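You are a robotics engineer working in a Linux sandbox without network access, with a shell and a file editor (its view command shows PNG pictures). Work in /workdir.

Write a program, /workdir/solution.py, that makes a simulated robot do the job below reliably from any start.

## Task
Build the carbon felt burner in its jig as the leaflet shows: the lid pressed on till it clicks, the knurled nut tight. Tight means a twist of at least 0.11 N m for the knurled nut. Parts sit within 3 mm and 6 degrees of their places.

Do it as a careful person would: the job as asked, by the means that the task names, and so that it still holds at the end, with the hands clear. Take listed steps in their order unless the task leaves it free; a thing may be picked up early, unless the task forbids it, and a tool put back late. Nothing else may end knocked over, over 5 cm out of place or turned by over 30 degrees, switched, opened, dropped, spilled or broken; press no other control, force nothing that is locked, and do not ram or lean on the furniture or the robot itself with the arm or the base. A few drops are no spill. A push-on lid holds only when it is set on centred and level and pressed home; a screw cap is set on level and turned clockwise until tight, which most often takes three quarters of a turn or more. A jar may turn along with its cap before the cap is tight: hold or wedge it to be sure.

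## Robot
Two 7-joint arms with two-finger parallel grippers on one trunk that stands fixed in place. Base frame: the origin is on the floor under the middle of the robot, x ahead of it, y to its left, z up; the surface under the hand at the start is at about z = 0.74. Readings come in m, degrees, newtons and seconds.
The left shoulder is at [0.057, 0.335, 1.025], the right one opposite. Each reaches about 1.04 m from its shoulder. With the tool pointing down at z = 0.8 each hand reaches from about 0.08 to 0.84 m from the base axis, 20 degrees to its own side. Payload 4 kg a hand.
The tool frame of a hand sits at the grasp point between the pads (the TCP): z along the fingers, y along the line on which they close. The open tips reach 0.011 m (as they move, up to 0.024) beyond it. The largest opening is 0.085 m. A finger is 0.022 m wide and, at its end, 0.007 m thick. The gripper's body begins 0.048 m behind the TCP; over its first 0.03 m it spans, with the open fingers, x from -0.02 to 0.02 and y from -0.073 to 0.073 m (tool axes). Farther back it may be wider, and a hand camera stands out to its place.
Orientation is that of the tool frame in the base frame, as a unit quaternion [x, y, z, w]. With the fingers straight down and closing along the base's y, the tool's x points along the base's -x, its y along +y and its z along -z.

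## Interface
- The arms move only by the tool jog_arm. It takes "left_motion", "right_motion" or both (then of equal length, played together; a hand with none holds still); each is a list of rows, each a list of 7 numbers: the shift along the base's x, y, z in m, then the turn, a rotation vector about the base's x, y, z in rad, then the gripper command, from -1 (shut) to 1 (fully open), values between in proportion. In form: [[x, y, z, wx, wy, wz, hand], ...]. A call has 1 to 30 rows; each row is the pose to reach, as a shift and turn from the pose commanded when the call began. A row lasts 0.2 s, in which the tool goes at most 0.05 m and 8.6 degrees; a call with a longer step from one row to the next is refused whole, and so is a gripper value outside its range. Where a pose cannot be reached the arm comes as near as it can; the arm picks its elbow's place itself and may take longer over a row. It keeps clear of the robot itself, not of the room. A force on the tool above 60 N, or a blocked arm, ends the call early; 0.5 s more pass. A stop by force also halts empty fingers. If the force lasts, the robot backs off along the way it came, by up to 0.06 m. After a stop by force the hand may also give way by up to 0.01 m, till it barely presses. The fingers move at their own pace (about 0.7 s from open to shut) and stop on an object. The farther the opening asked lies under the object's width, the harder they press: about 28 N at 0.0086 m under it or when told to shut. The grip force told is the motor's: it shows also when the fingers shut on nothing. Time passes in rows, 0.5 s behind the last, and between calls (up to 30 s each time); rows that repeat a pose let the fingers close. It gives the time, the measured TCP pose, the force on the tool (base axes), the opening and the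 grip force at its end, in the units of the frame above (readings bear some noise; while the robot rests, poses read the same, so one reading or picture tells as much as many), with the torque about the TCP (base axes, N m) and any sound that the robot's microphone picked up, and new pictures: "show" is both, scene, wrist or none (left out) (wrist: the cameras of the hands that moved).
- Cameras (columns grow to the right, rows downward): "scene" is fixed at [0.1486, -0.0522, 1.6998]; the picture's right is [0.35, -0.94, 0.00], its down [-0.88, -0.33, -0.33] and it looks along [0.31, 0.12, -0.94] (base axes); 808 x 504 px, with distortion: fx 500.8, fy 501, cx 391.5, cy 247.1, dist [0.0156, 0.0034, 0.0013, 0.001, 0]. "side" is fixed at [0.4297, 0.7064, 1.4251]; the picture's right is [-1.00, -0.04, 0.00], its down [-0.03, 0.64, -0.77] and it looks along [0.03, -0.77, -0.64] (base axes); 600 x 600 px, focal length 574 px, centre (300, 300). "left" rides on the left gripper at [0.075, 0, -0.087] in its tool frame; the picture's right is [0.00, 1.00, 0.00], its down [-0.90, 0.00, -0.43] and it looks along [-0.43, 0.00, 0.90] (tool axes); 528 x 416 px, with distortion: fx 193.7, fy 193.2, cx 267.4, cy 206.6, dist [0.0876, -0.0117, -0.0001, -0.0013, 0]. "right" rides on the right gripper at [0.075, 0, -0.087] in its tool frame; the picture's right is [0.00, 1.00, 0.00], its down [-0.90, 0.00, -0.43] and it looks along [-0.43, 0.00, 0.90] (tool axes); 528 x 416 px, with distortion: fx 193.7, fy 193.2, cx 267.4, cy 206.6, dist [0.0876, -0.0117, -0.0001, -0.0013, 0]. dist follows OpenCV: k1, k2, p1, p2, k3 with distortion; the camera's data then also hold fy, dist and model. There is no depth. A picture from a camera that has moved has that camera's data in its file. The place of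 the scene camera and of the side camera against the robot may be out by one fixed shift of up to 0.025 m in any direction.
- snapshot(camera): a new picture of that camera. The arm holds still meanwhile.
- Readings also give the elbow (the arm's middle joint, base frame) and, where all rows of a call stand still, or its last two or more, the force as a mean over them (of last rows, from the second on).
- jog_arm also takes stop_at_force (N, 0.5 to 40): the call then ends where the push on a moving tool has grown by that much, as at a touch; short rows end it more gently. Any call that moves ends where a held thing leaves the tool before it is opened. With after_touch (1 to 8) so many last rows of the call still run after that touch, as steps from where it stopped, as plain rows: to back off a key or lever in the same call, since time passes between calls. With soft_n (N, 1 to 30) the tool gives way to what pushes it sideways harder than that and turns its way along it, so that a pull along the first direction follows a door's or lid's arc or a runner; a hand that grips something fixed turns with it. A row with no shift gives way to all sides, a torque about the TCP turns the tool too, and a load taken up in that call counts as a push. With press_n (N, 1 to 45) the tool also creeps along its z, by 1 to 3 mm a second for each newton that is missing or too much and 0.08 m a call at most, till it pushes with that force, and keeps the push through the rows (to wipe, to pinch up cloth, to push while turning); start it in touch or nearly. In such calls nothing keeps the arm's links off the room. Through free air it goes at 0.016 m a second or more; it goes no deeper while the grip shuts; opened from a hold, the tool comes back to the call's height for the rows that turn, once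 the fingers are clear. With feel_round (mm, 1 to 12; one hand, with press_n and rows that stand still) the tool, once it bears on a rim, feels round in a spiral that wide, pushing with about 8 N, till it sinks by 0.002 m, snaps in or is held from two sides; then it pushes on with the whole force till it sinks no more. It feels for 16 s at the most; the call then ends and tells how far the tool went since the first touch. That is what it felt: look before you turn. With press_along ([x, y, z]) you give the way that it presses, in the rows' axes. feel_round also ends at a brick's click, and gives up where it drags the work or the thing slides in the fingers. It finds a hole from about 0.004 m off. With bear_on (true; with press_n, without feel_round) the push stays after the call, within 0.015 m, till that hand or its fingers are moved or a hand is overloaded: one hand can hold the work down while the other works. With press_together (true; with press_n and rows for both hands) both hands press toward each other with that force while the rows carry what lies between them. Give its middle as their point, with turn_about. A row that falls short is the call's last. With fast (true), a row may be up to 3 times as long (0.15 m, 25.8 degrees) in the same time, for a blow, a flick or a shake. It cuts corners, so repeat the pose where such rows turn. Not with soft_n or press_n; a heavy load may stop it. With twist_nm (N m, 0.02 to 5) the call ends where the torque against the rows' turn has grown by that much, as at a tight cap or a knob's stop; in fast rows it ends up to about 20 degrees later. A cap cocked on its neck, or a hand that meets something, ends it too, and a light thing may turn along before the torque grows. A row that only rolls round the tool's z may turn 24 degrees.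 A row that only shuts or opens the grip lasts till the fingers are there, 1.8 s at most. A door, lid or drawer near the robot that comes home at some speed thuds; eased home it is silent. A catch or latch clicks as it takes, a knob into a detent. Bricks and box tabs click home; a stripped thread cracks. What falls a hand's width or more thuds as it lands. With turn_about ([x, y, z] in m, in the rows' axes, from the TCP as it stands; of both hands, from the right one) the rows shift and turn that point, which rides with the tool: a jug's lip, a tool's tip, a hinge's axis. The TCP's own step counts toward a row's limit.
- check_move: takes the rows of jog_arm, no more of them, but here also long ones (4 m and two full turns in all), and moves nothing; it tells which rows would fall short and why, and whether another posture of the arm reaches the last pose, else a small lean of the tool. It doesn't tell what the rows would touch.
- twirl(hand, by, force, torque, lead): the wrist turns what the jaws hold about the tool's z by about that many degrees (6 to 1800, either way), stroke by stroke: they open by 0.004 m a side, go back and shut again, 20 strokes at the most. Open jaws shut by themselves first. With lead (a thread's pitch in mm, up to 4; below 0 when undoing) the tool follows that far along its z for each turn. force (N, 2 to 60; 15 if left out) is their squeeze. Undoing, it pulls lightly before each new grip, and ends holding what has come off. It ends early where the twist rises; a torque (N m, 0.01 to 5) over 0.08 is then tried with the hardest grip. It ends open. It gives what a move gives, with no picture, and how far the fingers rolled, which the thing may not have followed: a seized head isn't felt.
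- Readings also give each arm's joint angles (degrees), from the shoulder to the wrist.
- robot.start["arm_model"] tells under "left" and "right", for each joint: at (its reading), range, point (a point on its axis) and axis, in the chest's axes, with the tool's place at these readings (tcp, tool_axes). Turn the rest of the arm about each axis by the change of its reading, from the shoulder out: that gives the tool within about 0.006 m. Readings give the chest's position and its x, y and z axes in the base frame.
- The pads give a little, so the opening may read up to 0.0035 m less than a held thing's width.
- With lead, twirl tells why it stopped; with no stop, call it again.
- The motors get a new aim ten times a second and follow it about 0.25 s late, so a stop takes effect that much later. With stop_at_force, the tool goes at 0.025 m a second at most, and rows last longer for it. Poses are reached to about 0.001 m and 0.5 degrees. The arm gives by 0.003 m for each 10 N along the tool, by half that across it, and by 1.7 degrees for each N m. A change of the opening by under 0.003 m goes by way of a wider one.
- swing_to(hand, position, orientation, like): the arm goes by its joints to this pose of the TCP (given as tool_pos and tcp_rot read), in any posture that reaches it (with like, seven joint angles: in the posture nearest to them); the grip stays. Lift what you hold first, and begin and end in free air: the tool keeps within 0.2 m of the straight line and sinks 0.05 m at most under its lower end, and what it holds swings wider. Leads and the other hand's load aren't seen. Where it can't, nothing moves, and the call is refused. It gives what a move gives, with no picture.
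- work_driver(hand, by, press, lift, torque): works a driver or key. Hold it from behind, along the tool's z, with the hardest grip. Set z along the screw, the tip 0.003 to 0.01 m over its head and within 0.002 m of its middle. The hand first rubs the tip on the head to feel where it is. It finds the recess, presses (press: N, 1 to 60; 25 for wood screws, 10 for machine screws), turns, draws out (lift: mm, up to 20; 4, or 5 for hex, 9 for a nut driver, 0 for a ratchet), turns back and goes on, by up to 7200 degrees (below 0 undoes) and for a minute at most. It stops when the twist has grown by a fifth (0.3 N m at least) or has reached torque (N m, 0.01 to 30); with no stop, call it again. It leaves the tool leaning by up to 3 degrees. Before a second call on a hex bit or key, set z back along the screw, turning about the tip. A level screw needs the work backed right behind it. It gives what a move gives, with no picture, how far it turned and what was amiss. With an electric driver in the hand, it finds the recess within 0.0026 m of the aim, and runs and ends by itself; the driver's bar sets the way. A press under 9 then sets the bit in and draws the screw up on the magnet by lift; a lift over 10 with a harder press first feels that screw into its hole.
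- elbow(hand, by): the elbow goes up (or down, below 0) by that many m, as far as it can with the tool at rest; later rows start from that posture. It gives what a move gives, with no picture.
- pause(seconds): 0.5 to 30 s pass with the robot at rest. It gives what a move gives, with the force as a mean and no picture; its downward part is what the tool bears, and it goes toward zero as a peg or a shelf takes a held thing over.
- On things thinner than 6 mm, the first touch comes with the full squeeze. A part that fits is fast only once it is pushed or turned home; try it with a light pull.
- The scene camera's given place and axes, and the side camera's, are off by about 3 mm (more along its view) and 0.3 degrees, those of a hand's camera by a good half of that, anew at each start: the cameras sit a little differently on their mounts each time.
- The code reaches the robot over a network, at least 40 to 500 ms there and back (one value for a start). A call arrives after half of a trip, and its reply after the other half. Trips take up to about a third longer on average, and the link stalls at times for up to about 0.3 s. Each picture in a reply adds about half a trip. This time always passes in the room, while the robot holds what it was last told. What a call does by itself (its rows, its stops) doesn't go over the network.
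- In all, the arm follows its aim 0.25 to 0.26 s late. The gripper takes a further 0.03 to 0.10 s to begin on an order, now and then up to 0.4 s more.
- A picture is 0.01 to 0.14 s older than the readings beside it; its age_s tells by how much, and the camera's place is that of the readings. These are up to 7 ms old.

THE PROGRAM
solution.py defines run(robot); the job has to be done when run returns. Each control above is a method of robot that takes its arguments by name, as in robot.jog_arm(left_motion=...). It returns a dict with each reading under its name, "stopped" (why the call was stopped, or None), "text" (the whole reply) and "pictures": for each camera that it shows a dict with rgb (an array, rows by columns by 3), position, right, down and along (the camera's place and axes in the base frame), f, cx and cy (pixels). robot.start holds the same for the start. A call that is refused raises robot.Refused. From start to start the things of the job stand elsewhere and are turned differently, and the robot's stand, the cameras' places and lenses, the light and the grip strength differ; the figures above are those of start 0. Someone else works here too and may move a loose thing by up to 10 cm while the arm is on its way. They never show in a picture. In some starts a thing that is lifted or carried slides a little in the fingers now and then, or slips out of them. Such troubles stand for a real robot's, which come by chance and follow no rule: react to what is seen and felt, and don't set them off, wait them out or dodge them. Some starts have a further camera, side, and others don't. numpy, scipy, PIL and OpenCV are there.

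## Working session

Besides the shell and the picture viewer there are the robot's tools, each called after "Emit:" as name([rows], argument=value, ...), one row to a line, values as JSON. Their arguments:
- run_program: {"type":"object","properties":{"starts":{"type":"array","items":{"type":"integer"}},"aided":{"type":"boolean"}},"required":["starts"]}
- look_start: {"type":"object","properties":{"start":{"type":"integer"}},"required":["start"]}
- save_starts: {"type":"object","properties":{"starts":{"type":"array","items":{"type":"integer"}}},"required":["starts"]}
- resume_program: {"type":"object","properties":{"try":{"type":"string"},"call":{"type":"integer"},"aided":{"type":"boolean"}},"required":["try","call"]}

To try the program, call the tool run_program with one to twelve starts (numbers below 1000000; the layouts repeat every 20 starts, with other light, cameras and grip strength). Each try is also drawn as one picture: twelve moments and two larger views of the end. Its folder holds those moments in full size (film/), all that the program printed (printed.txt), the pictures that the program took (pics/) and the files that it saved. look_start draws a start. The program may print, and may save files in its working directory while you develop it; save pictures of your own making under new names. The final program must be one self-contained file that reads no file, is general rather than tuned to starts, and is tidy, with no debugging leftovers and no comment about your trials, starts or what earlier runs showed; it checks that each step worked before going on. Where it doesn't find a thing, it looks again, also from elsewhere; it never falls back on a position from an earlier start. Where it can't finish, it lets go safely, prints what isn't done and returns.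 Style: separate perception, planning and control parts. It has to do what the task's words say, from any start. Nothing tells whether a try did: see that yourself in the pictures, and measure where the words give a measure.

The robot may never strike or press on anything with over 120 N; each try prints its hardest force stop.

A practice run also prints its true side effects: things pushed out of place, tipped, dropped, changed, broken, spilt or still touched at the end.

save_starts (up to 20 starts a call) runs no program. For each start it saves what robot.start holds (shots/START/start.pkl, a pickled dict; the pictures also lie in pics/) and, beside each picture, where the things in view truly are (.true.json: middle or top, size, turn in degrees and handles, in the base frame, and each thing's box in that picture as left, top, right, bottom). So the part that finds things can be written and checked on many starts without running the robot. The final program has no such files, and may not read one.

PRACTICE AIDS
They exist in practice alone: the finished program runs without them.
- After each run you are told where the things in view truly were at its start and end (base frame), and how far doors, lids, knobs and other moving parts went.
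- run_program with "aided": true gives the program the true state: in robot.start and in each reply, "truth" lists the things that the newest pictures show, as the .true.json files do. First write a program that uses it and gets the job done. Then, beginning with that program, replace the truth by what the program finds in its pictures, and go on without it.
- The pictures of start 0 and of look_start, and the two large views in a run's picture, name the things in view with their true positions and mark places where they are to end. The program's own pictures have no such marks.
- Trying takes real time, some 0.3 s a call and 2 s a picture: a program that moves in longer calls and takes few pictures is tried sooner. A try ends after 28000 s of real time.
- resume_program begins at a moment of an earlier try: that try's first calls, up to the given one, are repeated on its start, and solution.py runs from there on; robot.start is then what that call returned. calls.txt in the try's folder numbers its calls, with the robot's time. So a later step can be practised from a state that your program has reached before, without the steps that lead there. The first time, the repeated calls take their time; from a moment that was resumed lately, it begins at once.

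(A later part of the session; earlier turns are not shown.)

```bash
cd /workdir; cat src/h_plan.py src/i_hand.py
```

```text
# ======================================================================================
# Planning
# ======================================================================================

SIDES = {"left": 1, "right": -1}
TRAVEL_HEIGHT = 0.865       # of the TCP: the fingers and what they hold pass over everything on the board
SPARE_OPENING = 0.014


def box_gap(points, half):
    beyond = abs(points) - half
    return np.linalg.norm(np.maximum(beyond, 0), axis=-1) + np.minimum(beyond.max(-1), 0)


def cylinder_gap(points, pose, radius, height):
    along = (points - pose.centre) @ pose.axis
    across = np.sqrt(np.maximum(((points - pose.centre) ** 2).sum(-1) - along ** 2, 0))
    return box_gap(np.stack([across, along], -1), (radius, height / 2))


def box_surface(x, y, z, spacing):
    lines = [np.linspace(low, high, int(abs(high - low) / spacing) + 2) for low, high in (x, y, z)]
    points = box_corners(*lines)
    return points[((points == points.min(0)) | (points == points.max(0))).any(1)]


@lru_cache(maxsize=None)
def finger_tips(width):
    """Points on the last stretch of both fingers, in the tool frame."""
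    tip, half = finger_reach(width), width / 2
    return np.vstack([box_surface((-0.011, 0.011), (side * half, side * (half + 0.0075)), (tip - 0.02, tip), 0.0076)
                      for side in (-1, 1)])


@lru_cache(maxsize=None)
def hand_points(width):
    """Points on the whole hand with its camera and wrist, in the tool frame."""
    mix = np.linspace(0, 1, 4)[:, None, None, None]
    linkage = [(mix * hull[:, None] + (1 - mix) * hull).reshape(-1, 3) for hull in gripper_hulls(width)]
    body = [box_surface((-0.04, 0.04), (-0.04, 0.04), (-0.14, -0.08), 0.02),
            box_surface((0.04, 0.102), (-0.025, 0.025), (-0.125, -0.078), 0.015),
            box_surface((-0.047, 0.085), (-0.047, 0.047), (-0.33, -0.145), 0.03)]
    linkage = np.unique(np.round(np.vstack(linkage) / 0.002), axis=0) * 0.002
    return np.vstack([linkage[linkage[:, 2] < finger_reach(width) - 0.02]] + body)


@dataclass
class Room:
    """All that the hands have to keep clear of."""
    bench: Bench
    loose: dict = field(default_factory=dict)       # part -> its last sighting

    def gap(self, points, but=None):
        """How far each point is from the nearest thing, but for one loose part."""
        bench = self.bench
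        local = bench.on_board(points) - TABLE_TOP * UP
        peg = bench.board + turn(UP, bench.yaw) @ PEG_ON_BOARD + BOARD_TOP * UP
        cylinders = [(Pose(peg), 0.003, 0.03), (Pose(bench.tin + BOARD_TOP * UP), 0.003, 2 * (STUD_TOP - BOARD_TOP))]
        cylinders += [(seated_pose(part, bench.tin), part.radius, part.height) for part in [TIN] + bench.built]
        cylinders += [(seen.pose, part.radius, part.height) for part, seen in self.loose.items() if part is not but]
        gaps = [points[..., 2] - TABLE_TOP, bench.leaflet_gap(points) - 0.004,
                box_gap(local, np.r_[BOARD_HALF, BOARD_TOP - TABLE_TOP]),
                box_gap(local - bench.on_board(bench.tin), (JIG_HALF, JIG_HALF, JIG_TOP - TABLE_TOP))]
        low, high = points.reshape(-1, 3).min(0), points.reshape(-1, 3).max(0)
        gaps += [cylinder_gap(points, *cylinder) for cylinder in cylinders
                 if box_gap(cylinder[0].centre - (low + high) / 2, (high - low) / 2) < 0.09]
        return np.min(gaps, 0)

    def hand_gap(self, position, rotation, width, but=None):
        """The gap round the hand; its bulk is to keep 6 mm more than its finger tips."""
        return min(self.gap(position + finger_tips(width) @ rotation.T, but).min(),
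                   self.gap(position + hand_points(width) @ rotation.T, but).min() - 0.006)


@dataclass
class Grasp:
    position: np.ndarray
    rotation: np.ndarray
    width: float            # of the part between the pads
    held: Pose              # the part in the tool's frame
    cost: float

    @property
    def opening(self):
        return round(self.width + SPARE_OPENING, 4)

    @property
    def approach(self):
        """Where the fingers start their last stretch, clear of the part."""
        return self.position - 0.04 * self.rotation[:, 2]


def yaw_of(rotation):
    """The tool's turn about the vertical, from the pose in which the fingers close along y."""
    return np.degrees(np.arctan2(-rotation[0, 1], rotation[1, 1]))


def wrist_strain(rotation, side):
    """0 for a turn that comes easily to this hand, 1 at the end of its range."""
    yaw = (SIDES[side] * yaw_of(rotation) + 120) % 360 - 120
    return max(-yaw / 75, (yaw - 45) / 150, 0) + abs(yaw) / 2000


def hands_for(place):
    return sorted(SIDES, key=lambda side: -SIDES[side] * place[1])


def pad_contact(part, held):
    """The length of the held part's flank that lies well within the pads."""
    _, _, bottom, top = part.solid[0]
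    line = held.centre + np.outer(np.linspace(bottom, top, 40) / 1000 - part.height / 2, held.axis)
    inside = np.minimum(0.011 - abs(line[:, 0]), finger_reach(2 * part.radius) - line[:, 2])
    return ramp(inside, 0, 0.004).mean() * (top - bottom) / 1000


PITCHES = np.arange(-48, 79, 3)
PITCHED_UPS = np.array([tool_rotation(0, pitch)[2] for pitch in PITCHES])       # the vertical in the tool's frame


@lru_cache(maxsize=None)
def hand_heights(width):
    """For each pitch, how far the TCP has to stay above the ground for the hand's sake."""
    return np.maximum(0.0015 - (finger_tips(width) @ PITCHED_UPS.T).min(0),
                      0.009 - (hand_points(round(width + SPARE_OPENING, 4)) @ PITCHED_UPS.T).min(0))


def best_release(part, held):
    """The cost, the tool's pitch and the TCP's height for letting the held part go.

    Let go well short of its tipping angle it ends upright; where that is out of reach it is laid on its side.
    """
    tilt = np.degrees(np.arccos(np.clip(PITCHED_UPS @ held.axis, -1, 1)))
    touching = (part.radius * np.sin(np.radians(tilt)) + part.height / 2 * abs(np.cos(np.radians(tilt)))
                - PITCHED_UPS @ held.centre)
    fall = np.maximum(hand_heights(2 * part.radius) - touching, 0)
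    upright = tilt < max(0.55 * part.tipping, part.tipping - 14)
    sideways = (tilt > 60) & (tilt < min(168 - part.tipping, 105)) & (not part.flat)
    cost = np.select([fall > 0.009, upright, sideways],
                     [np.inf, 7 * tilt / part.tipping, 7 + abs(tilt - 87) / 10], np.inf)
    cost += fall / 0.002 + abs(PITCHES) / 60 + 2 * ramp(PITCHES, 60, 78)
    best = cost.argmin()
    return cost[best], PITCHES[best], touching[best] + fall[best]


@lru_cache(maxsize=None)
def holds_at(part, slant, turning):
    """Ways for the part to sit between the pads with the fingers at this slant to its axis, and their costs."""
    if slant == 0:
        spots = [(0, part.grip - part.height / 2 - less) for less in ((0, 0.001, 0.002) if turning else (0,))]
    else:
        step = 0.001 if part.flat else 0.002
        spots = itertools.product(np.arange(-0.012, 0.0121, step), np.arange(-0.009, 0.0121, 0.75 * step))
    holds = []
    for across, depth in spots:
        held = Pose(np.array([across, 0, finger_reach(2 * part.radius) - depth]), turn([0, 1, 0], -slant) @ -UP)
        contact = pad_contact(part, held)
        if contact > (0.002 if part.flat else 0.0025):
            holds.append((held, 3 * ramp(contact, 0.009, 0.0025) + (best_release(part, held)[0] if turning else 0)))
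    return [(held, cost) for held, cost in holds if cost < np.inf]


def grasps_for(part, pose, room, turning):
    """Grasps across the part's flank: along its axis, or at any slant if it is first to be turned upright."""
    width, frame = 2 * part.radius, frame_about(pose.axis)
    tips = np.vstack([finger_tips(round(width + SPARE_OPENING, 4)), finger_tips(width)])
    start = np.degrees(np.arctan2(frame[1, 1], frame[0, 1]))
    grasps = []
    for spin, slant in itertools.product(start + np.arange(0, 360, 10), range(-180, 180, 9) if turning else [0]):
        closing = heading(spin) @ frame
        along = turn(closing, slant) @ -pose.axis
        lean = angle_between(along, -UP)
        if lean > 58 or abs(closing[2]) > 0.5 or not holds_at(part, slant, turning):
            continue
        rotation = np.stack([np.cross(closing, along), closing, along], 1)
        helds, costs = zip(*holds_at(part, slant, turning))
        positions = pose.centre - np.array([held.centre for held in helds]) @ rotation.T
        gaps = room.gap(positions[:, None] + tips @ rotation.T, part).min(1)
        costs = costs + 2 * ramp(gaps, 0.003, 0.001) + 0.5 * ramp(gaps, 0.015, 0.003) + np.where(gaps > 0.001, 0, np.inf)
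        best = costs.argmin()
        if costs[best] < np.inf:
            grasps.append(Grasp(positions[best], rotation, width, helds[best], costs[best] + lean / 60 + abs(closing[2])))
    return grasps


def is_clear(grasp, part, room):
    """Whether the hand can come down to the grasp and rise from it."""
    stations = [(grasp.position, grasp.width), (grasp.position, grasp.opening), (grasp.approach, grasp.opening),
                ((grasp.position + grasp.approach) / 2, grasp.opening), (grasp.position + 0.02 * UP, grasp.width)]
    return all(room.hand_gap(position, grasp.rotation, width, part) > 0.001 for position, width in stations)


def free_spots(part, room, side):
    """Places on the board where the part can stand with room round it, the best first."""
    bench = room.bench
    local = box_corners(np.arange(-0.085, 0.086, 0.017), np.arange(-0.165, 0.166, 0.015), [0])
    spots = bench.board + local @ turn(UP, bench.yaw).T
    around = spots[:, None] + np.vstack([RING[::2] * part.radius, np.zeros(3)]) + (BOARD_TOP + 0.012) * UP
    others = [seen for other, seen in room.loose.items() if other is not part]
    gaps = [np.linalg.norm((spots - seen.pose.centre)[:, :2], axis=1) - seen.part.radius for seen in others]
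    gaps += [box_gap(local - bench.on_board(bench.tin), (JIG_HALF, JIG_HALF, 1)),
             np.linalg.norm(local - PEG_ON_BOARD, axis=1), bench.leaflet_gap(around).min(1)]
    room_round = np.min(gaps, 0) - part.radius
    easy = np.linalg.norm(spots[:, :2] - [0.47, SIDES[side] * 0.12], axis=1)
    order = np.argsort(10 * ramp(room_round, 0.05, 0.015) + 10 * easy)
    return spots[order][room_round[order] > 0.015] + BOARD_TOP * UP


def set_downs(part, grasp, room, side):
    """Tool poses in which the held part can be let go on a free spot."""
    cost, pitch, height = best_release(part, grasp.held)
    for spot, yaw in itertools.product(free_spots(part, room, side)[:40:4], (0, 45, 90, 135, -45, 180)):
        rotation = tool_rotation(SIDES[side] * yaw, pitch)
        position = spot - (rotation @ grasp.held.centre) * [1, 1, 0] + height * UP
        if cost < np.inf and is_clear(replace(grasp, position=position, rotation=rotation), part, room):
            yield position, rotation


def over_burner(part, grasp, room, side):
    """The tool pose in which the held part is home."""
    yield seated_pose(part, room.bench.tin).centre - TOOL_DOWN @ grasp.held.centre, TOOL_DOWN


def viewpoint(place, offset, yaw, height, room):
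    """A pose of the open hand near the place, as low as the things round it allow."""
    position, rotation = place * [1, 1, 0] + [offset[0], offset[1], height], tool_rotation(yaw)
    while room.hand_gap(position, rotation, 0.085) < 0.018 and position[2] < 1.05:
        position = position + 0.005 * UP
    return position, rotation
# ======================================================================================
# Control: one hand
# ======================================================================================

FULL_OPENING = 0.085
HOME_POSTURE = [-50, 25, -70, 90, 25, 85, 140]


class Trouble(Exception):
    """A step did not work."""


class Dropped(Exception):
    """What a hand held has left it."""


class Hand:
    """One arm. Rows count from the commanded pose, which is kept here; readings scatter round it."""

    def __init__(self, robot, side):
        self.robot, self.side, self.sign = robot, side, SIDES[side]
        self.camera = Camera()
        self.opening, self.parked, self.load = FULL_OPENING, False, None
        self.offsets, self.sounds = [], set()
        self._read(robot.start)
        self._lose_aim()

    def _read(self, reply):
        self.reply = reply
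        self.position = np.array(reply[f"{self.side}_tool_pos"], float)
        self.rotation = Rotation.from_quat(reply[f"{self.side}_tcp_rot"]).as_matrix()
        self.force = np.array(reply[f"{self.side}_contact_force"], float)
        self.torque = np.array(reply[f"{self.side}_torque"], float)
        self.width = reply[f"{self.side}_width"]
        self.sounds.update(re.findall(r"[a-z]+", str(reply.get("heard") or "")))

    def _lose_aim(self):
        """After the arm has moved by itself, the reading is the best guess of the commanded pose."""
        self.aim, self.aim_rotation, self.aim_readings = self.position.copy(), self.rotation.copy(), 1

    def _mend_aim(self):
        self.aim_readings = min(self.aim_readings + 1, 30)
        error = self.position - self.aim
        twist = Rotation.from_matrix(self.rotation @ self.aim_rotation.T).as_rotvec()
        if np.linalg.norm(error) > 0.008 or np.linalg.norm(twist) > 0.05:
            self._lose_aim()
        elif np.linalg.norm(self.force) < 2.5:
            self.aim = self.aim + error / self.aim_readings
            self.aim_rotation = Rotation.from_rotvec(twist / self.aim_readings).as_matrix() @ self.aim_rotation

    def _row(self, position, rotation, share=1.0):
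        twist = Rotation.from_matrix(rotation @ self.aim_rotation.T).as_rotvec()
        grip = np.clip(2 * self.opening / FULL_OPENING - 1, -1, 1)
        return [float(value) for value in np.r_[share * (position - self.aim), share * twist, grip]]

    def jog(self, rows, **options):
        self.parked = False
        self._read(self.robot.jog_arm(**{f"{self.side}_motion": rows}, **options))
        if self.load and self.width < self.load - 0.0045:
            self.load = None
            self._lose_aim()
            raise Dropped(self.position)

    def still(self, count=1):
        return [self._row(self.aim, self.aim_rotation)] * count

    def move(self, position, rotation=None, pace=0.04, rest=0, **options):
        """Goes straight to the pose, pace metres a row. False if it was stopped or fell short."""
        position = np.array(position, float)
        rotation = self.aim_rotation if rotation is None else rotation
        for _ in range(40):
            whole = np.array(self._row(position, rotation))
            count = int(max(np.linalg.norm(whole[:3]) / pace, np.linalg.norm(whole[3:6]) / np.radians(8))) + 1
            now = min(count, 30 - rest)
            rows = [self._row(position, rotation, (k + 1) / count) for k in range(now)]
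            self.jog(rows + rows[-1:] * rest * (now == count), **options)
            shift = np.array(rows[-1][:3])
            if self.reply["stopped"]:
                if "force" in self.reply["stopped"] and "stop_at_force" in options and np.linalg.norm(whole[3:6]) < 0.01:
                    self.aim = self.aim + unit(shift) * (unit(shift) @ (self.position - self.aim))
                else:
                    self._lose_aim()
                if "left the tool" in self.reply["stopped"]:
                    continue
                return False
            self.aim = self.aim + shift
            self.aim_rotation = Rotation.from_rotvec(rows[-1][3:6]).as_matrix() @ self.aim_rotation
            if now == count:
                break
        if rest or np.linalg.norm(self.position - self.aim) > 0.02:
            self._mend_aim()
        return np.linalg.norm(self.position - position) < 0.012

    def route(self, position, rotation):
        """The poses on the way there: up, across above everything, and down."""
        level = max(TRAVEL_HEIGHT, min(position[2], self.aim[2]))
        start = np.r_[self.aim[:2], max(level, self.aim[2])]
        end = np.r_[position[:2], max(level, position[2])]
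        poses = [(start, self.aim_rotation), (end, rotation), (position, rotation)]
        if Rotation.from_matrix(rotation @ self.aim_rotation.T).magnitude() > np.radians(110):
            poses.insert(1, ((start + end) / 2, tool_rotation(60 * self.sign)))
        return poses

    def travel(self, position, rotation, pace=0.04, rest=0):
        poses = self.route(np.array(position, float), rotation)
        wanted = [pose for pose, before in zip(poses, [(self.aim, self.aim_rotation)] + poses)
                  if np.linalg.norm(pose[0] - before[0]) > 0.002 or not np.allclose(pose[1], before[1], atol=0.01)]
        for pose in wanted[:-1]:
            self.move(*pose, pace)
        return self.move(position, rotation, pace, rest)

    def can_reach(self, poses):
        rows = [self._row(*pose) for pose in poses]
        try:
            return "every row is in reach" in self.robot.check_move(**{f"{self.side}_motion": rows})["text"]
        except self.robot.Refused:
            return False

    def grip(self, opening):
        self.opening, self.load = opening, None
        self.jog(self.still())

    def take_hold(self, width):
        """Shuts on a thing of this width; from now on its loss raises Dropped. False if it is not there."""
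        self.grip(width - 0.009)
        self.jog(self.still(2))
        self.load = width if -0.004 < self.width - width < 0.0025 else None
        return self.load is not None

    def twist(self, degrees, torque):
        """Turns clockwise, slowly, till the turn is over or the torque is felt."""
        rotations = [turn(-UP, degrees * (k + 1) / 30) @ self.aim_rotation for k in range(30)]
        self.jog([self._row(self.aim, rotation) for rotation in rotations], twist_nm=torque)
        self._lose_aim()

    def wind_up(self, torque):
        """Edges on clockwise; True as soon as the readings show that this torque is borne."""
        readings = []
        for _ in range(10):
            self.move(self.aim, turn(-UP, 0.8) @ self.aim_rotation)
            readings.append(self.torque[2])
            note("  wind", yaw_of(self.rotation), self.torque[2])  #DBG
            if readings[-1] > torque + 0.07 or (len(readings) >= 3 and np.mean(readings[-3:]) >= torque):
                return True
        return False

    def press(self, force, rows=5, **options):
        self.jog(self.still(rows), press_n=force, **options)
        self._lose_aim()

    def twirl(self, **options):
        self._read(self.robot.twirl(hand=self.side, **options))
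        self.opening, self.load = self.width, None
        self._lose_aim()

    def look(self):
        picture = self.robot.snapshot(camera=self.side)["pictures"][self.side]
        view = View(picture, self.camera, self.width)
        self.offsets.append(self.position - view.tool_position + self.camera.offset)
        return view

    def look_from(self, position, rotation):
        self.opening = FULL_OPENING
        self.travel(position, rotation, rest=2)
        return self.look()

    def park(self):
        """Out of the other hand's way, in a posture that leaves the wrist room to turn."""
        if self.parked:
            return
        position, rotation = np.array([0.40, 0.38 * self.sign, 1.10]), tool_rotation(20 * self.sign)
        if self.aim[2] < 0.97:
            self.move(np.r_[self.aim[:2], max(self.aim[2], TRAVEL_HEIGHT)])
            self.move([np.clip(self.aim[0], 0.36, 0.45), self.aim[1], 0.98])
        try:
            self._read(self.robot.swing_to(hand=self.side, position=position.tolist(), like=HOME_POSTURE,
                                           orientation=Rotation.from_matrix(rotation).as_quat().tolist()))
            self.aim, self.aim_rotation, self.aim_readings = position, rotation, 30
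            self._mend_aim()
        except self.robot.Refused:
            self.move(position, rotation)
        self.parked = True
```

```bash
cd /workdir; cat src/j_job.py src/k_job.py
```

```text
# ======================================================================================
# Control: looking
# ======================================================================================

GOOD_SCORE, CERTAIN = 0.75, 1.05
MOVED_AT_MOST = 0.12
CLOSE_VIEWS = (((0.02, 0.05), 0), ((0.02, -0.05), 0))
FURTHER_VIEWS = (((-0.035, 0.0), 0), ((0.075, 0.0), 0), ((0.05, 0.0), 75))
SURVEY = ((-0.10, 0.06, 0.92), (-0.10, 0.22, 0.92), (0.04, 0.22, 0.92), (0.04, 0.06, 0.92))
WIDE_SURVEY = ((-0.16, 0.13, 0.95), (-0.14, 0.36, 0.95), (0.0, 0.38, 0.95), (0.12, 0.32, 0.98),
               (0.0, 0.15, 0.95), (0.12, 0.02, 0.98))


def note(*words):  #DBG
    print(*[np.round(w, 4) if isinstance(w, (float, np.floating, np.ndarray)) else w for w in words])  #DBG


class Lookout:
    """Moves the hands' cameras about, and keeps the room's model up to date."""

    def __init__(self, hands):
        self.hands = hands
        self.room = None
        self.upper_ends = {}        # part -> its axis when it was last let go
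        self.misses = []            # where the fingers did not get the part that is being built in

    @property
    def bench(self):
        return self.room.bench

    def take(self, side):
        """This hand, with the other one out of the way."""
        for other in self.hands.values():
            if other.side != side:
                other.park()
        return self.hands[side]

    def get_ready(self):
        views = []
        for hand in self.hands.values():
            hand.park()
        for side in SIDES:
            hand = self.take(side)
            own = self.find_board(hand)
            own += self.calibrate(hand)
            own += self.survey_views(hand, SURVEY)
            learn_colours(hand.camera, own, self.bench)
            views += own
        refine_board(self.bench, views)
        self.bench.leaflet = find_leaflet(views)
        self.bench.tin = measure_tin(self.bench, self.burner_views(hand))
        self.room.loose = find_parts(PARTS, views, self.bench, 0.14)
        note("tin", self.bench.tin, "board", self.bench.board, self.bench.yaw, "leaflet", self.bench.leaflet)  #DBG
        for s in self.room.loose.values():  #DBG
            note("  survey", s.part.name, s.pose.centre, int(s.pose.tilt), round(s.score, 2))  #DBG

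    def find_board(self, hand):
        views = []
        for x, y in ((0.42, 0.10), (0.50, 0.0), (0.42, 0.25)):
            views.append(hand.look_from([x, y * hand.sign, 1.05], tool_rotation()))
            bench = self.bench if self.room else find_bench(views)
            if bench:
                self.room = self.room or Room(bench)
                return views
        raise Trouble("the board with the tin was not found")

    def calibrate(self, hand):
        """Turns the hand about its camera over the jig."""
        views = []
        for yaw, pitch in ((0, 25), (0, -18), (60, 0), (120, 20), (120, -18)):
            rotation = tool_rotation(yaw * hand.sign, pitch)
            hand.move(self.bench.tin + 0.945 * UP - rotation @ CAMERA_IN_TOOL, rotation, rest=2)
            views.append(hand.look())
        hand.camera.offset = np.median(hand.offsets, 0)
        hand.camera.mount = calibrate_mount(views, self.bench)
        note(hand.side, "offset", hand.camera.offset * 1e3, "mount", hand.camera.mount[:3] * 1e3)  #DBG
        return views

    def survey_views(self, hand, stations):
        return [hand.look_from(*viewpoint(self.bench.tin, (x, y * hand.sign), 0, z, self.room)) for x, y, z in stations]

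    def near_views(self, hand, place, stations, height):
        return [hand.look_from(*viewpoint(place, (x, y * hand.sign), yaw * hand.sign, height, self.room))
                for (x, y), yaw in stations]

    def burner_views(self, hand):
        return self.near_views(hand, self.bench.tin, CLOSE_VIEWS[::-1], 0.84)

    def close_look(self, part, place):
        """A sighting of the part from near by, or None if it is not at the place."""
        if self.bench.in_jig(place):
            return self.search_jig(part)
        hand = self.take(hands_for(place)[0])
        views, best = [], None
        for stations in (CLOSE_VIEWS, FURTHER_VIEWS):
            views += self.near_views(hand, place, stations, 0.815)
            best = search_part(part, place, views, self.bench, 0.012)
            note("  close", part.name, *((best.pose.centre, best.pose.axis, round(best.score, 2)) if best else ()))  #DBG
            if best is None or best.score < 0.5 or (best.score > 1.0 and best.pose.tilt < 0.1):
                break
            place = best.pose.centre
        if best is None or best.score < GOOD_SCORE or certainty(best, views) < CERTAIN:
            return None
        rivals = [search_part(other, best.pose.centre, views, self.bench, 0.006) for other in PARTS
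                  if best.score < 1.1 and other is not part and other not in self.bench.built
                  and other.material == part.material]
        return None if any(rival and rival.score > best.score + 0.1 for rival in rivals) else best

    def search(self, part, views):
        """Finds the part in views of the table, and then from near by; or None."""
        found = find_parts([other for other in PARTS if other not in self.bench.built], views, self.bench, 0.3, 5)
        for other, seen in found.items():
            note("  search", other.name, seen.pose.centre, int(seen.pose.tilt), round(seen.score, 2))  #DBG
            known = self.room.loose.get(other)
            plausible = known is None or np.linalg.norm(seen.pose.centre - known.pose.centre) < MOVED_AT_MOST
            if other is not part and plausible and seen.score > (1.05 if known else GOOD_SCORE):
                self.room.loose[other] = seen
        return self.close_look(part, found[part].pose.centre) if part in found else None

    def search_round(self, part, place):
        hand = self.take(hands_for(place)[0])
        stations = (((-0.01, 0.06), 0), ((0.06, 0.0), 0), ((-0.01, -0.06), 0))
        return self.search(part, self.near_views(hand, place, stations, 0.92))

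    def search_table(self, part, stations):
        return self.search(part, [view for side in SIDES for view in self.survey_views(self.take(side), stations)])

    def search_jig(self, part):
        hand = self.take(hands_for(self.bench.tin)[0])
        views = self.near_views(hand, self.bench.tin, CLOSE_VIEWS + FURTHER_VIEWS, 0.86)
        seen = find_in_jig(part, self.bench, views)
        note("  jig", part.name, seen.pose.centre, seen.pose.axis, round(seen.score, 2), round(certainty(seen, views), 2))  #DBG
        return seen if certainty(seen, views) > CERTAIN + 0.1 else None

    def looks_for(self, part, last_place):
        """Looks ever more widely; yields a sighting or None for each look."""
        if part in self.room.loose:
            last_place = self.room.loose[part].pose.centre
            yield self.close_look(part, last_place)
        if last_place is not None:
            yield self.search_round(part, last_place)
            if np.linalg.norm((last_place - self.bench.tin)[:2]) < 0.1:
                yield self.search_jig(part)
        yield self.search_table(part, SURVEY)
        yield self.search_table(part, WIDE_SURVEY)
        yield self.search_jig(part)

    def locate(self, part, last_place=None):
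        """The part's pose, seen just now from near by."""
        for seen in self.looks_for(part, last_place):
            if seen and sum(np.linalg.norm(seen.pose.centre - miss) < 0.004 for miss in self.misses) < 3:
                pose = settled(part, seen.pose, self.bench)
                pose = upper_end_first(part, pose, self.upper_ends.get(part), self.bench)
                self.room.loose[part] = Sighting(part, pose, seen.score)
                return pose
            self.room.loose.pop(part, None)
        raise Trouble(f"the {part.name} was not found anywhere that the fingers can get it")


# ======================================================================================
# Control: the job
# ======================================================================================

SLID = 0.0009           # a held part that shows this far from where it did has moved in the fingers
HOME_PLAY = 0.0022      # a part's top is to be this near to its height


class Job:
    def __init__(self, robot):
        self.hands = {side: Hand(robot, side) for side in SIDES}
        self.lookout = Lookout(self.hands)
        self.regrips = 0

    @property
    def room(self):
        return self.lookout.room

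    @property
    def bench(self):
        return self.room.bench

    # ---------------------------------------------------------------- picking up and putting down

    def choose(self, part, pose, turning):
        """The best hand and grasp that reach the part and then the burner, or a free spot if it is to be turned."""
        endings = set_downs if turning else over_burner
        options = [(grasp.cost + wrist_strain(grasp.rotation, side) + 1.5 * rank, side, grasp)
                   for grasp in grasps_for(part, pose, self.room, turning)
                   for rank, side in enumerate(hands_for(pose.centre)) if wrist_strain(grasp.rotation, side) < 1.1]
        options = (option for option in sorted(options, key=lambda option: option[0]) if is_clear(option[2], part, self.room))
        for asked, (_, side, grasp) in enumerate(itertools.islice(options, 120 if turning else 30)):
            hand = self.lookout.take(side)
            lifted = np.r_[grasp.position[:2], TRAVEL_HEIGHT]
            way = hand.route(grasp.approach, grasp.rotation) + [(grasp.position, grasp.rotation), (lifted, grasp.rotation)]
            if not hand.can_reach(way):
                continue
            for position, rotation in itertools.islice(endings(part, grasp, self.room, side), 6):
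                above = np.r_[position[:2], TRAVEL_HEIGHT]
                between = ((lifted + above) / 2, tool_rotation(60 * hand.sign))
                if hand.can_reach(way + [between, (above, rotation), (position, rotation)]):
                    note("  grasp", side, "yaw", int(yaw_of(grasp.rotation)), "tilt", int(angle_between(grasp.rotation[:, 2], -UP)), "cost", round(grasp.cost, 2), "held", grasp.held.centre, grasp.held.axis, "asked", asked, best_release(part, grasp.held)[:2] if turning else "")  #DBG
                    return hand, grasp, (position, rotation)
        return None

    def pick(self, hand, pose, grasp):
        """Takes hold of the part; False if the fingers did not get it."""
        hand.opening = grasp.opening
        hand.travel(grasp.approach, grasp.rotation, rest=1)
        if hand.move(grasp.position, pace=0.004, rest=1, stop_at_force=4):
            if hand.take_hold(grasp.width):
                note("  closed", hand.width, hand.force, hand.reply[hand.side + "_grasp_force"])  #DBG
                grasp.held = Pose(pose.seen_from(hand.position, hand.rotation).centre * [1, 0, 1], grasp.held.axis)
                return True
            hand.grip(grasp.opening)
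        self.lookout.misses.append(pose.centre)
        note("  PICK FAILED", hand.position, grasp.position, hand.force)  #DBG
        hand.move(grasp.approach, pace=0.01)
        return False

    def carry(self, hand, part, grasp):
        """Takes the part above the burner; False if it does not sit in the fingers as it should."""
        before = measure_in_hand(part, grasp.held, hand.look())
        hand.move(hand.aim + 0.02 * UP, pace=0.006)
        hand.travel(self.bench.tin + TRAVEL_HEIGHT * UP, TOOL_DOWN, pace=0.025, rest=2)
        view = hand.look()
        after, loose = (measure_in_hand(part, before.pose, view, loose) for loose in (False, True))
        note("  in hand", grasp.held.centre * 1e3, before.pose.centre * 1e3, round(before.score, 2), after.pose.centre * 1e3, round(after.score, 2), "free", loose.pose.centre * 1e3, loose.pose.axis, round(loose.score, 2), hand.width)  #DBG
        if np.linalg.norm(after.pose.centre - before.pose.centre) > SLID or loose.score > after.score + 0.15:
            note("  SLID")  #DBG
            grasp.held = loose.pose
            return False
        grasp.held = Pose((before.pose.centre + after.pose.centre) / 2, grasp.held.axis)
        return True

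    def set_down(self, hand, part, grasp, position, rotation):
        """Lowers the held part onto the board, and lets go."""
        hand.travel(position + 0.03 * UP, rotation, pace=0.025)
        if hand.move(position + 0.006 * UP, pace=0.003, stop_at_force=3):
            hand.move(position - 0.0008 * UP, pace=0.001, stop_at_force=2.5)
        note("  set down at", (hand.position - position) * 1e3, hand.force, hand.width)  #DBG
        pose = grasp.held.carried_by(hand.position, hand.rotation)
        self.room.loose[part] = Sighting(part, pose, 0.0)
        self.lookout.upper_ends[part] = pose.axis
        hand.grip(grasp.opening)
        hand.move(hand.aim - 0.04 * hand.aim_rotation[:, 2], pace=0.008)

    def put_aside(self, hand, part, grasp):
        """Puts the held part on a free spot of the board, the way up that it is held."""
        hand.move(np.r_[hand.aim[:2], max(hand.aim[2], TRAVEL_HEIGHT)], pace=0.006)
        as_held = replace(grasp, held=Pose(grasp.held.centre, grasp.held.axis * -np.sign(grasp.held.axis[2])))
        for end in set_downs(part, as_held, self.room, hand.side):
            if hand.can_reach(hand.route(*end)):
                return self.set_down(hand, part, grasp, *end)
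        raise Trouble(f"there is no room to put the {part.name} down")

    def stand_up(self, part, pose):
        """Moves a part that leans, lies or is hard to get at to a free spot, and turns it toward upright."""
        plan = self.choose(part, pose, turning=True)
        if plan is None:
            self.lookout.misses.append(pose.centre)
            return
        hand, grasp, end = plan
        if self.pick(hand, pose, grasp):
            hand.move(hand.aim + 0.02 * UP, pace=0.006)
            self.set_down(hand, part, grasp, *end)

    # ---------------------------------------------------------------- putting a part on the burner

    def lower_on(self, hand, part, grasp):
        """Lowers the held part onto the burner, feeling round where it meets a rim.

        Gives how far above its loose seat it stays; infinity if it has gone beside the burner.
        """
        def tool_at(height):
            return self.bench.tin + (height + part.height / 2) * UP - TOOL_DOWN @ grasp.held.centre

        seat = tool_at(part.loose_seat)
        hand.move(tool_at(STUD_TOP + 0.012), TOOL_DOWN, pace=0.01, rest=1)
        hand.move(tool_at(part.entry + 0.002), pace=0.004, stop_at_force=4)
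        for reach in (3, 3, 4, None):
            hand.move(seat - part.probe * UP, pace=0.0015, stop_at_force=4)
            note("  down", (hand.position - seat) * 1e3, hand.force, hand.reply["stopped"] is not None)  #DBG
            if hand.position[2] < seat[2] + 0.0012 or reach is None:
                break
            hand.press(8, feel_round=reach)
            note("  felt", (hand.position - seat) * 1e3, hand.force, hand.reply["stopped"])  #DBG
            if np.linalg.norm((hand.position - seat)[:2]) > 0.0055:
                return np.inf
            if hand.position[2] < seat[2] + 0.0012:
                hand.move(np.r_[seat[:2], hand.aim[2] + 0.0005], rest=1)
                note("  centred", (hand.position - seat) * 1e3, hand.force)  #DBG
                break
        return hand.position[2] - seat[2]

    def let_go(self, hand, part):
        hand.grip(2 * part.radius + 0.010)
        hand.move(np.r_[hand.aim[:2], 0.84 + 0.015 * (part.seat > 0.78)], pace=0.012)

    def press_top(self, hand, part, force, yaw=0):
        """Touches the part's top with both finger tips, and presses if need be; gives how much too high it stays."""
        top = self.bench.tin + (part.seat + part.height + finger_reach(part.press_opening)) * UP
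        clear = top + (max(part.entry - part.seat, STUD_TOP - part.seat - part.height) + 0.008) * UP
        hand.move(np.r_[hand.aim[:2], max(clear[2], hand.aim[2])], pace=0.012)
        hand.opening = part.press_opening
        hand.move(clear, tool_rotation(yaw * hand.sign), rest=4)
        if hand.move(top + 0.004 * UP, pace=0.003, stop_at_force=3):
            hand.move(top - 0.005 * UP, pace=0.001, stop_at_force=3)
        note("  touch", (hand.position - top) * 1e3, hand.force)  #DBG
        if hand.reply["stopped"] and (hand.position[2] > top[2] + HOME_PLAY or part is LID):
            hand.press(force if hand.position[2] < top[2] + 0.007 else 6, rows=8)
            note("  press", force, (hand.position - top) * 1e3, hand.force, hand.sounds)  #DBG
        rise = hand.position[2] - top[2]
        hand.move(np.r_[hand.aim[:2], clear[2]], pace=0.012)
        return rise

    def finish_plain(self, hand, part):
        self.let_go(hand, part)
        return abs(self.press_top(hand, part, 6)) < HOME_PLAY

    def finish_lid(self, hand, part):
        """Presses the lid till it clicks; False if it is not on."""
        self.let_go(hand, part)
        for force, yaw in ((22, 0), (32, 90), (42, 45)):
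            rise = self.press_top(hand, part, force, yaw)
            if "snap" in hand.sounds:
                return True
            if rise < -0.003 or rise > 0.005:
                break
        return False

    # ---------------------------------------------------------------- the nut

    def straddle_nut(self, hand, depth, rotation=None):
        """Brings the open fingers round the nut, their tips so far below its top when it is home."""
        at = self.bench.tin + (NUT.seat + NUT.height - depth + finger_reach(2 * NUT.radius)) * UP
        hand.opening = 2 * NUT.radius + 0.012
        hand.move(np.r_[at[:2], hand.aim[2]], rotation, rest=3)
        hand.move(at, pace=0.004, rest=1, stop_at_force=4)

    def run_nut_down(self, hand):
        """Twirls the nut till the twist rises."""
        for _ in range(5):
            hand.twirl(by=1800, force=20, torque=NUT_TWIRL, lead=NUT_PITCH_MM)
            note("  twirl", hand.position, [l for l in hand.reply["text"].splitlines() if not l.startswith(("left", "right", "chest"))])  #DBG
            if "twist" in (hand.reply["stopped"] or ""):
                break
            self.straddle_nut(hand, 0.007)

    def tighten_nut(self, hand):
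        """Turns slowly with the hardest grip; True once the nut bears a twist well over the one asked for."""
        for twist in NUT_TWISTS:
            self.straddle_nut(hand, NUT.grip, tool_rotation(45 + 45 * hand.sign))
            hand.grip(0.0)
            hand.twist(45, twist + 0.02)
            tight = hand.wind_up(twist) and hand.width > NUT.radius
            note("  tighten", twist, tight, hand.width, hand.torque, yaw_of(hand.rotation), hand.reply[hand.side + "_grasp_force"])  #DBG
            hand.grip(2 * NUT.radius + 0.012)
            if tight:
                return True
        return False

    def undo_nut(self, hand):
        """Unscrews a nut that has seized on its way, and leaves it on the stud's end."""
        self.straddle_nut(hand, 0.005)
        for _ in range(4):
            hand.twirl(by=-1080, force=35, lead=-NUT_PITCH_MM)
            note("  undo", hand.position, hand.width, [l for l in hand.reply["text"].splitlines() if not l.startswith(("left", "right", "chest"))])  #DBG
            if hand.width < 2 * NUT.radius + 0.002:
                break

    def finish_nut(self, hand, part):
        """Screws the nut down and tight; False if it has to be set on anew."""
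        hand.press(4, rows=4)
        for attempt in range(3):
            self.run_nut_down(hand)
            self.let_go(hand, part)
            hand.park()
            hand.travel(self.bench.tin + TRAVEL_HEIGHT * UP, TOOL_DOWN)
            rise = self.press_top(hand, part, 6)
            if rise < -HOME_PLAY:
                return False
            if rise < HOME_PLAY and self.tighten_nut(hand):
                self.let_go(hand, part)
                return True
            if rise > HOME_PLAY and attempt:
                break
            self.straddle_nut(hand, 0.007)
        self.undo_nut(hand)
        self.let_go(hand, part)
        return False

    # ---------------------------------------------------------------- the whole

    def try_part(self, part, pose):
        """One go at a part that was just seen: it is stood up, put aside again, or built in, which gives True."""
        plan = pose.tilt < 0.1 and self.choose(part, pose, turning=False)
        if not plan:
            self.stand_up(part, pose)
            return False
        hand, grasp, _ = plan
        if not self.pick(hand, pose, grasp):
            return False
        if not self.carry(hand, part, grasp) and self.regrips < 3:
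            self.regrips += 1
            self.put_aside(hand, part, grasp)
            return False
        hand.sounds.clear()
        rise = self.lower_on(hand, part, grasp)
        if part is NUT and rise < -0.0025:      # its thread catches one way up only, and its faces look alike
            grasp.held = Pose(grasp.held.centre, -grasp.held.axis)
            rise = np.inf
        if rise > max(0.0015, (part.entry - part.loose_seat) / 3):
            note("  STUCK", rise)  #DBG
            self.put_aside(hand, part, grasp)
            return False
        self.room.loose.pop(part, None)
        self.lookout.upper_ends.pop(part, None)
        return {LID: self.finish_lid, NUT: self.finish_nut}.get(part, self.finish_plain)(hand, part)

    def build_in(self, part):
        last_place, self.regrips = None, 0
        self.lookout.misses.clear()
        for _ in range(16):
            pose = self.lookout.locate(part, last_place)
            try:
                if self.try_part(part, pose):
                    self.bench.built.append(part)
                    return
                last_place = self.bench.tin
            except Dropped as loss:
                note("  DROPPED", loss.args[0])  #DBG
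                last_place = loss.args[0]
                self.room.loose.pop(part, None)
        raise Trouble(f"the {part.name} would not go home")

    def build(self):
        self.lookout.get_ready()
        for part in PARTS:
            self.build_in(part)
            if part.seat < LID.seat:
                hand = next(hand for hand in self.hands.values() if not hand.parked)
                self.bench.tin = (self.bench.tin + measure_tin(self.bench, self.lookout.burner_views(hand))) / 2
            note("  BUILT", part.name, self.bench.tin, max(hand.reply["time"] for hand in self.hands.values()))  #DBG

    def withdraw(self):
        """Lets go of whatever is held, only once it stands on something, and takes both hands away."""
        for hand in self.hands.values():
            try:
                if hand.load:
                    hand.opening = hand.load - 0.009
                    hand.move(np.r_[hand.aim[:2], TABLE_TOP], pace=0.004, stop_at_force=3)
                    hand.grip(hand.width + SPARE_OPENING)
                hand.park()
            except (Dropped, hand.robot.Refused):
                hand.park()


def run(robot):
    job = Job(robot)
    try:
        job.build()
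    except (Trouble, robot.Refused) as trouble:
        built = job.bench.built if job.room else []
        print(f"Stopped because {trouble}. Not built in:", ", ".join(part.name for part in PARTS if part not in built))
    job.withdraw()
```

```bash
cd /workdir; cat t8.py; cat ed.py; cat recorder.py; for f in src/*.py; do awk -v f=$f 'length>120 && $0 !~ /#DBG$/ {print f":"NR": "length}' $f; done; python3 -m pyflakes --version; python3 -m pycodestyle --version
```

```text
from rl import *
C,cam,b=setup('runs/020_start86'); room=Room(b)
for p in (LID,GAUZE,SPREADER,NUT,TUBE,WICK,FELT,WALL):
  for z,xy in ((BOARD_TOP,(0.45,0.17)),):
    for ax in ([-UP] if p in(LID,GAUZE,SPREADER,NUT) else [])+[heading(0),turn(heading(90),140)@UP]:
        h=resting_height(p,ax,np.array([[*xy,0]]),b)[0]; G=sorted(grasps_for(p,Pose(np.array([*xy,h]),ax),room,True),key=lambda g:g.cost); G=[g for g in G[:60] if is_clear(g,p,room)]
        o='%s tilt %d n=%d'%(p.name[-8:],Pose(0,ax).tilt,len(G))
        for g in G[:1]:
            c,pi,hh=best_release(p,g.held); o+=' cost %.1f lean %d contact %.1f release pitch %d tilt %d ends %d'%(g.cost,angle_between(g.rotation[:,2],-UP),pad_contact(p,g.held)*1e3,pi,angle_between(tool_rotation(0,pi)@g.held.axis,UP),len(list(itertools.islice(set_downs(p,g,room,'left'),12))))
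        print(o)
def edit(p,*pairs):
    p='/workdir/src/'+p; s=open(p).read()
    for a,b in pairs:
        if isinstance(a,tuple):
            i=s.index(a[0]); j=s.index(a[1],i) if a[1] else len(s); s=s[:i]+b+s[j:]
        else:
            assert s.count(a)==1,(p,a,s.count(a)); s=s.replace(a,b)
    open(p,'w').write(s)


import pickle as _pk, io as _io, sys as _sys, traceback as _tb, time as _tm, resource as _rs
np.set_printoptions(suppress=True, linewidth=200)
class _Rec:
    def __init__(s, r): s._r = r; s.n = 0; s.start = r.start; s.Refused = r.Refused; s.f = open('calls.pkl', 'wb')
    def __getattr__(s, n):
        f = getattr(s._r, n)
        def g(**k):
            try: r = f(**k)
            except s.Refused as e: print('REFUSED', n, e); raise
            _pk.dump((n, k, dict(r)), s.f); s.n += 1; return r
        return g
_run = run
def run(robot):
    global note
    rec = _Rec(robot); out = _sys.stdout; _sys.stdout = buf = _io.StringIO(); _n = note; t0 = _tm.process_time()
    note = lambda *w: _n('%3d' % rec.n, *w)
    try: _run(rec)
    except Exception: print(_tb.format_exc())
    finally:
        _sys.stdout = out; open('notes.txt', 'w').write(buf.getvalue()); rec.f.close()
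        print('cpu', int(_tm.process_time() - t0), 'MB', _rs.getrusage(0).ru_maxrss // 1024, buf.getvalue().strip().splitlines()[-1][:200])
src/a_head.py:68: 124
src/a_head.py:73: 121
src/a_head.py:75: 158
src/a_head.py:77: 135
src/a_head.py:79: 139
src/a_head.py:81: 146
src/e_fit.py:104: 127
src/f_bench.py:88: 121
src/f_bench.py:121: 123
src/h_plan.py:178: 121
src/h_plan.py:181: 122
src/i_hand.py:79: 121
src/k_job.py:31: 126
src/k_job.py:35: 123
python3.13: No module named pyflakes
python3.13: No module named pycodestyle
```

View /workdir/start0/pics/000_scene.png

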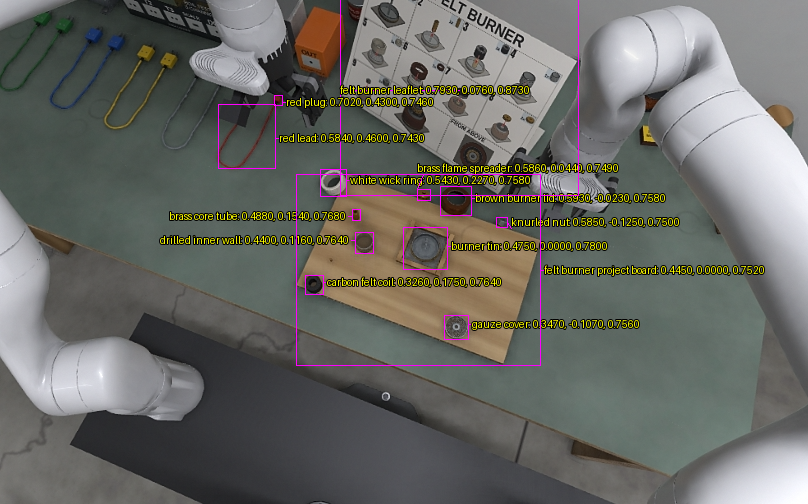

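```bash
cd /workdir; ls v | head -80
```

```text
a.png
a1.png
a2.png
b.png
c.png
scene0.png
scene12.png
scene16.png
scene4.png
scene8.png
```

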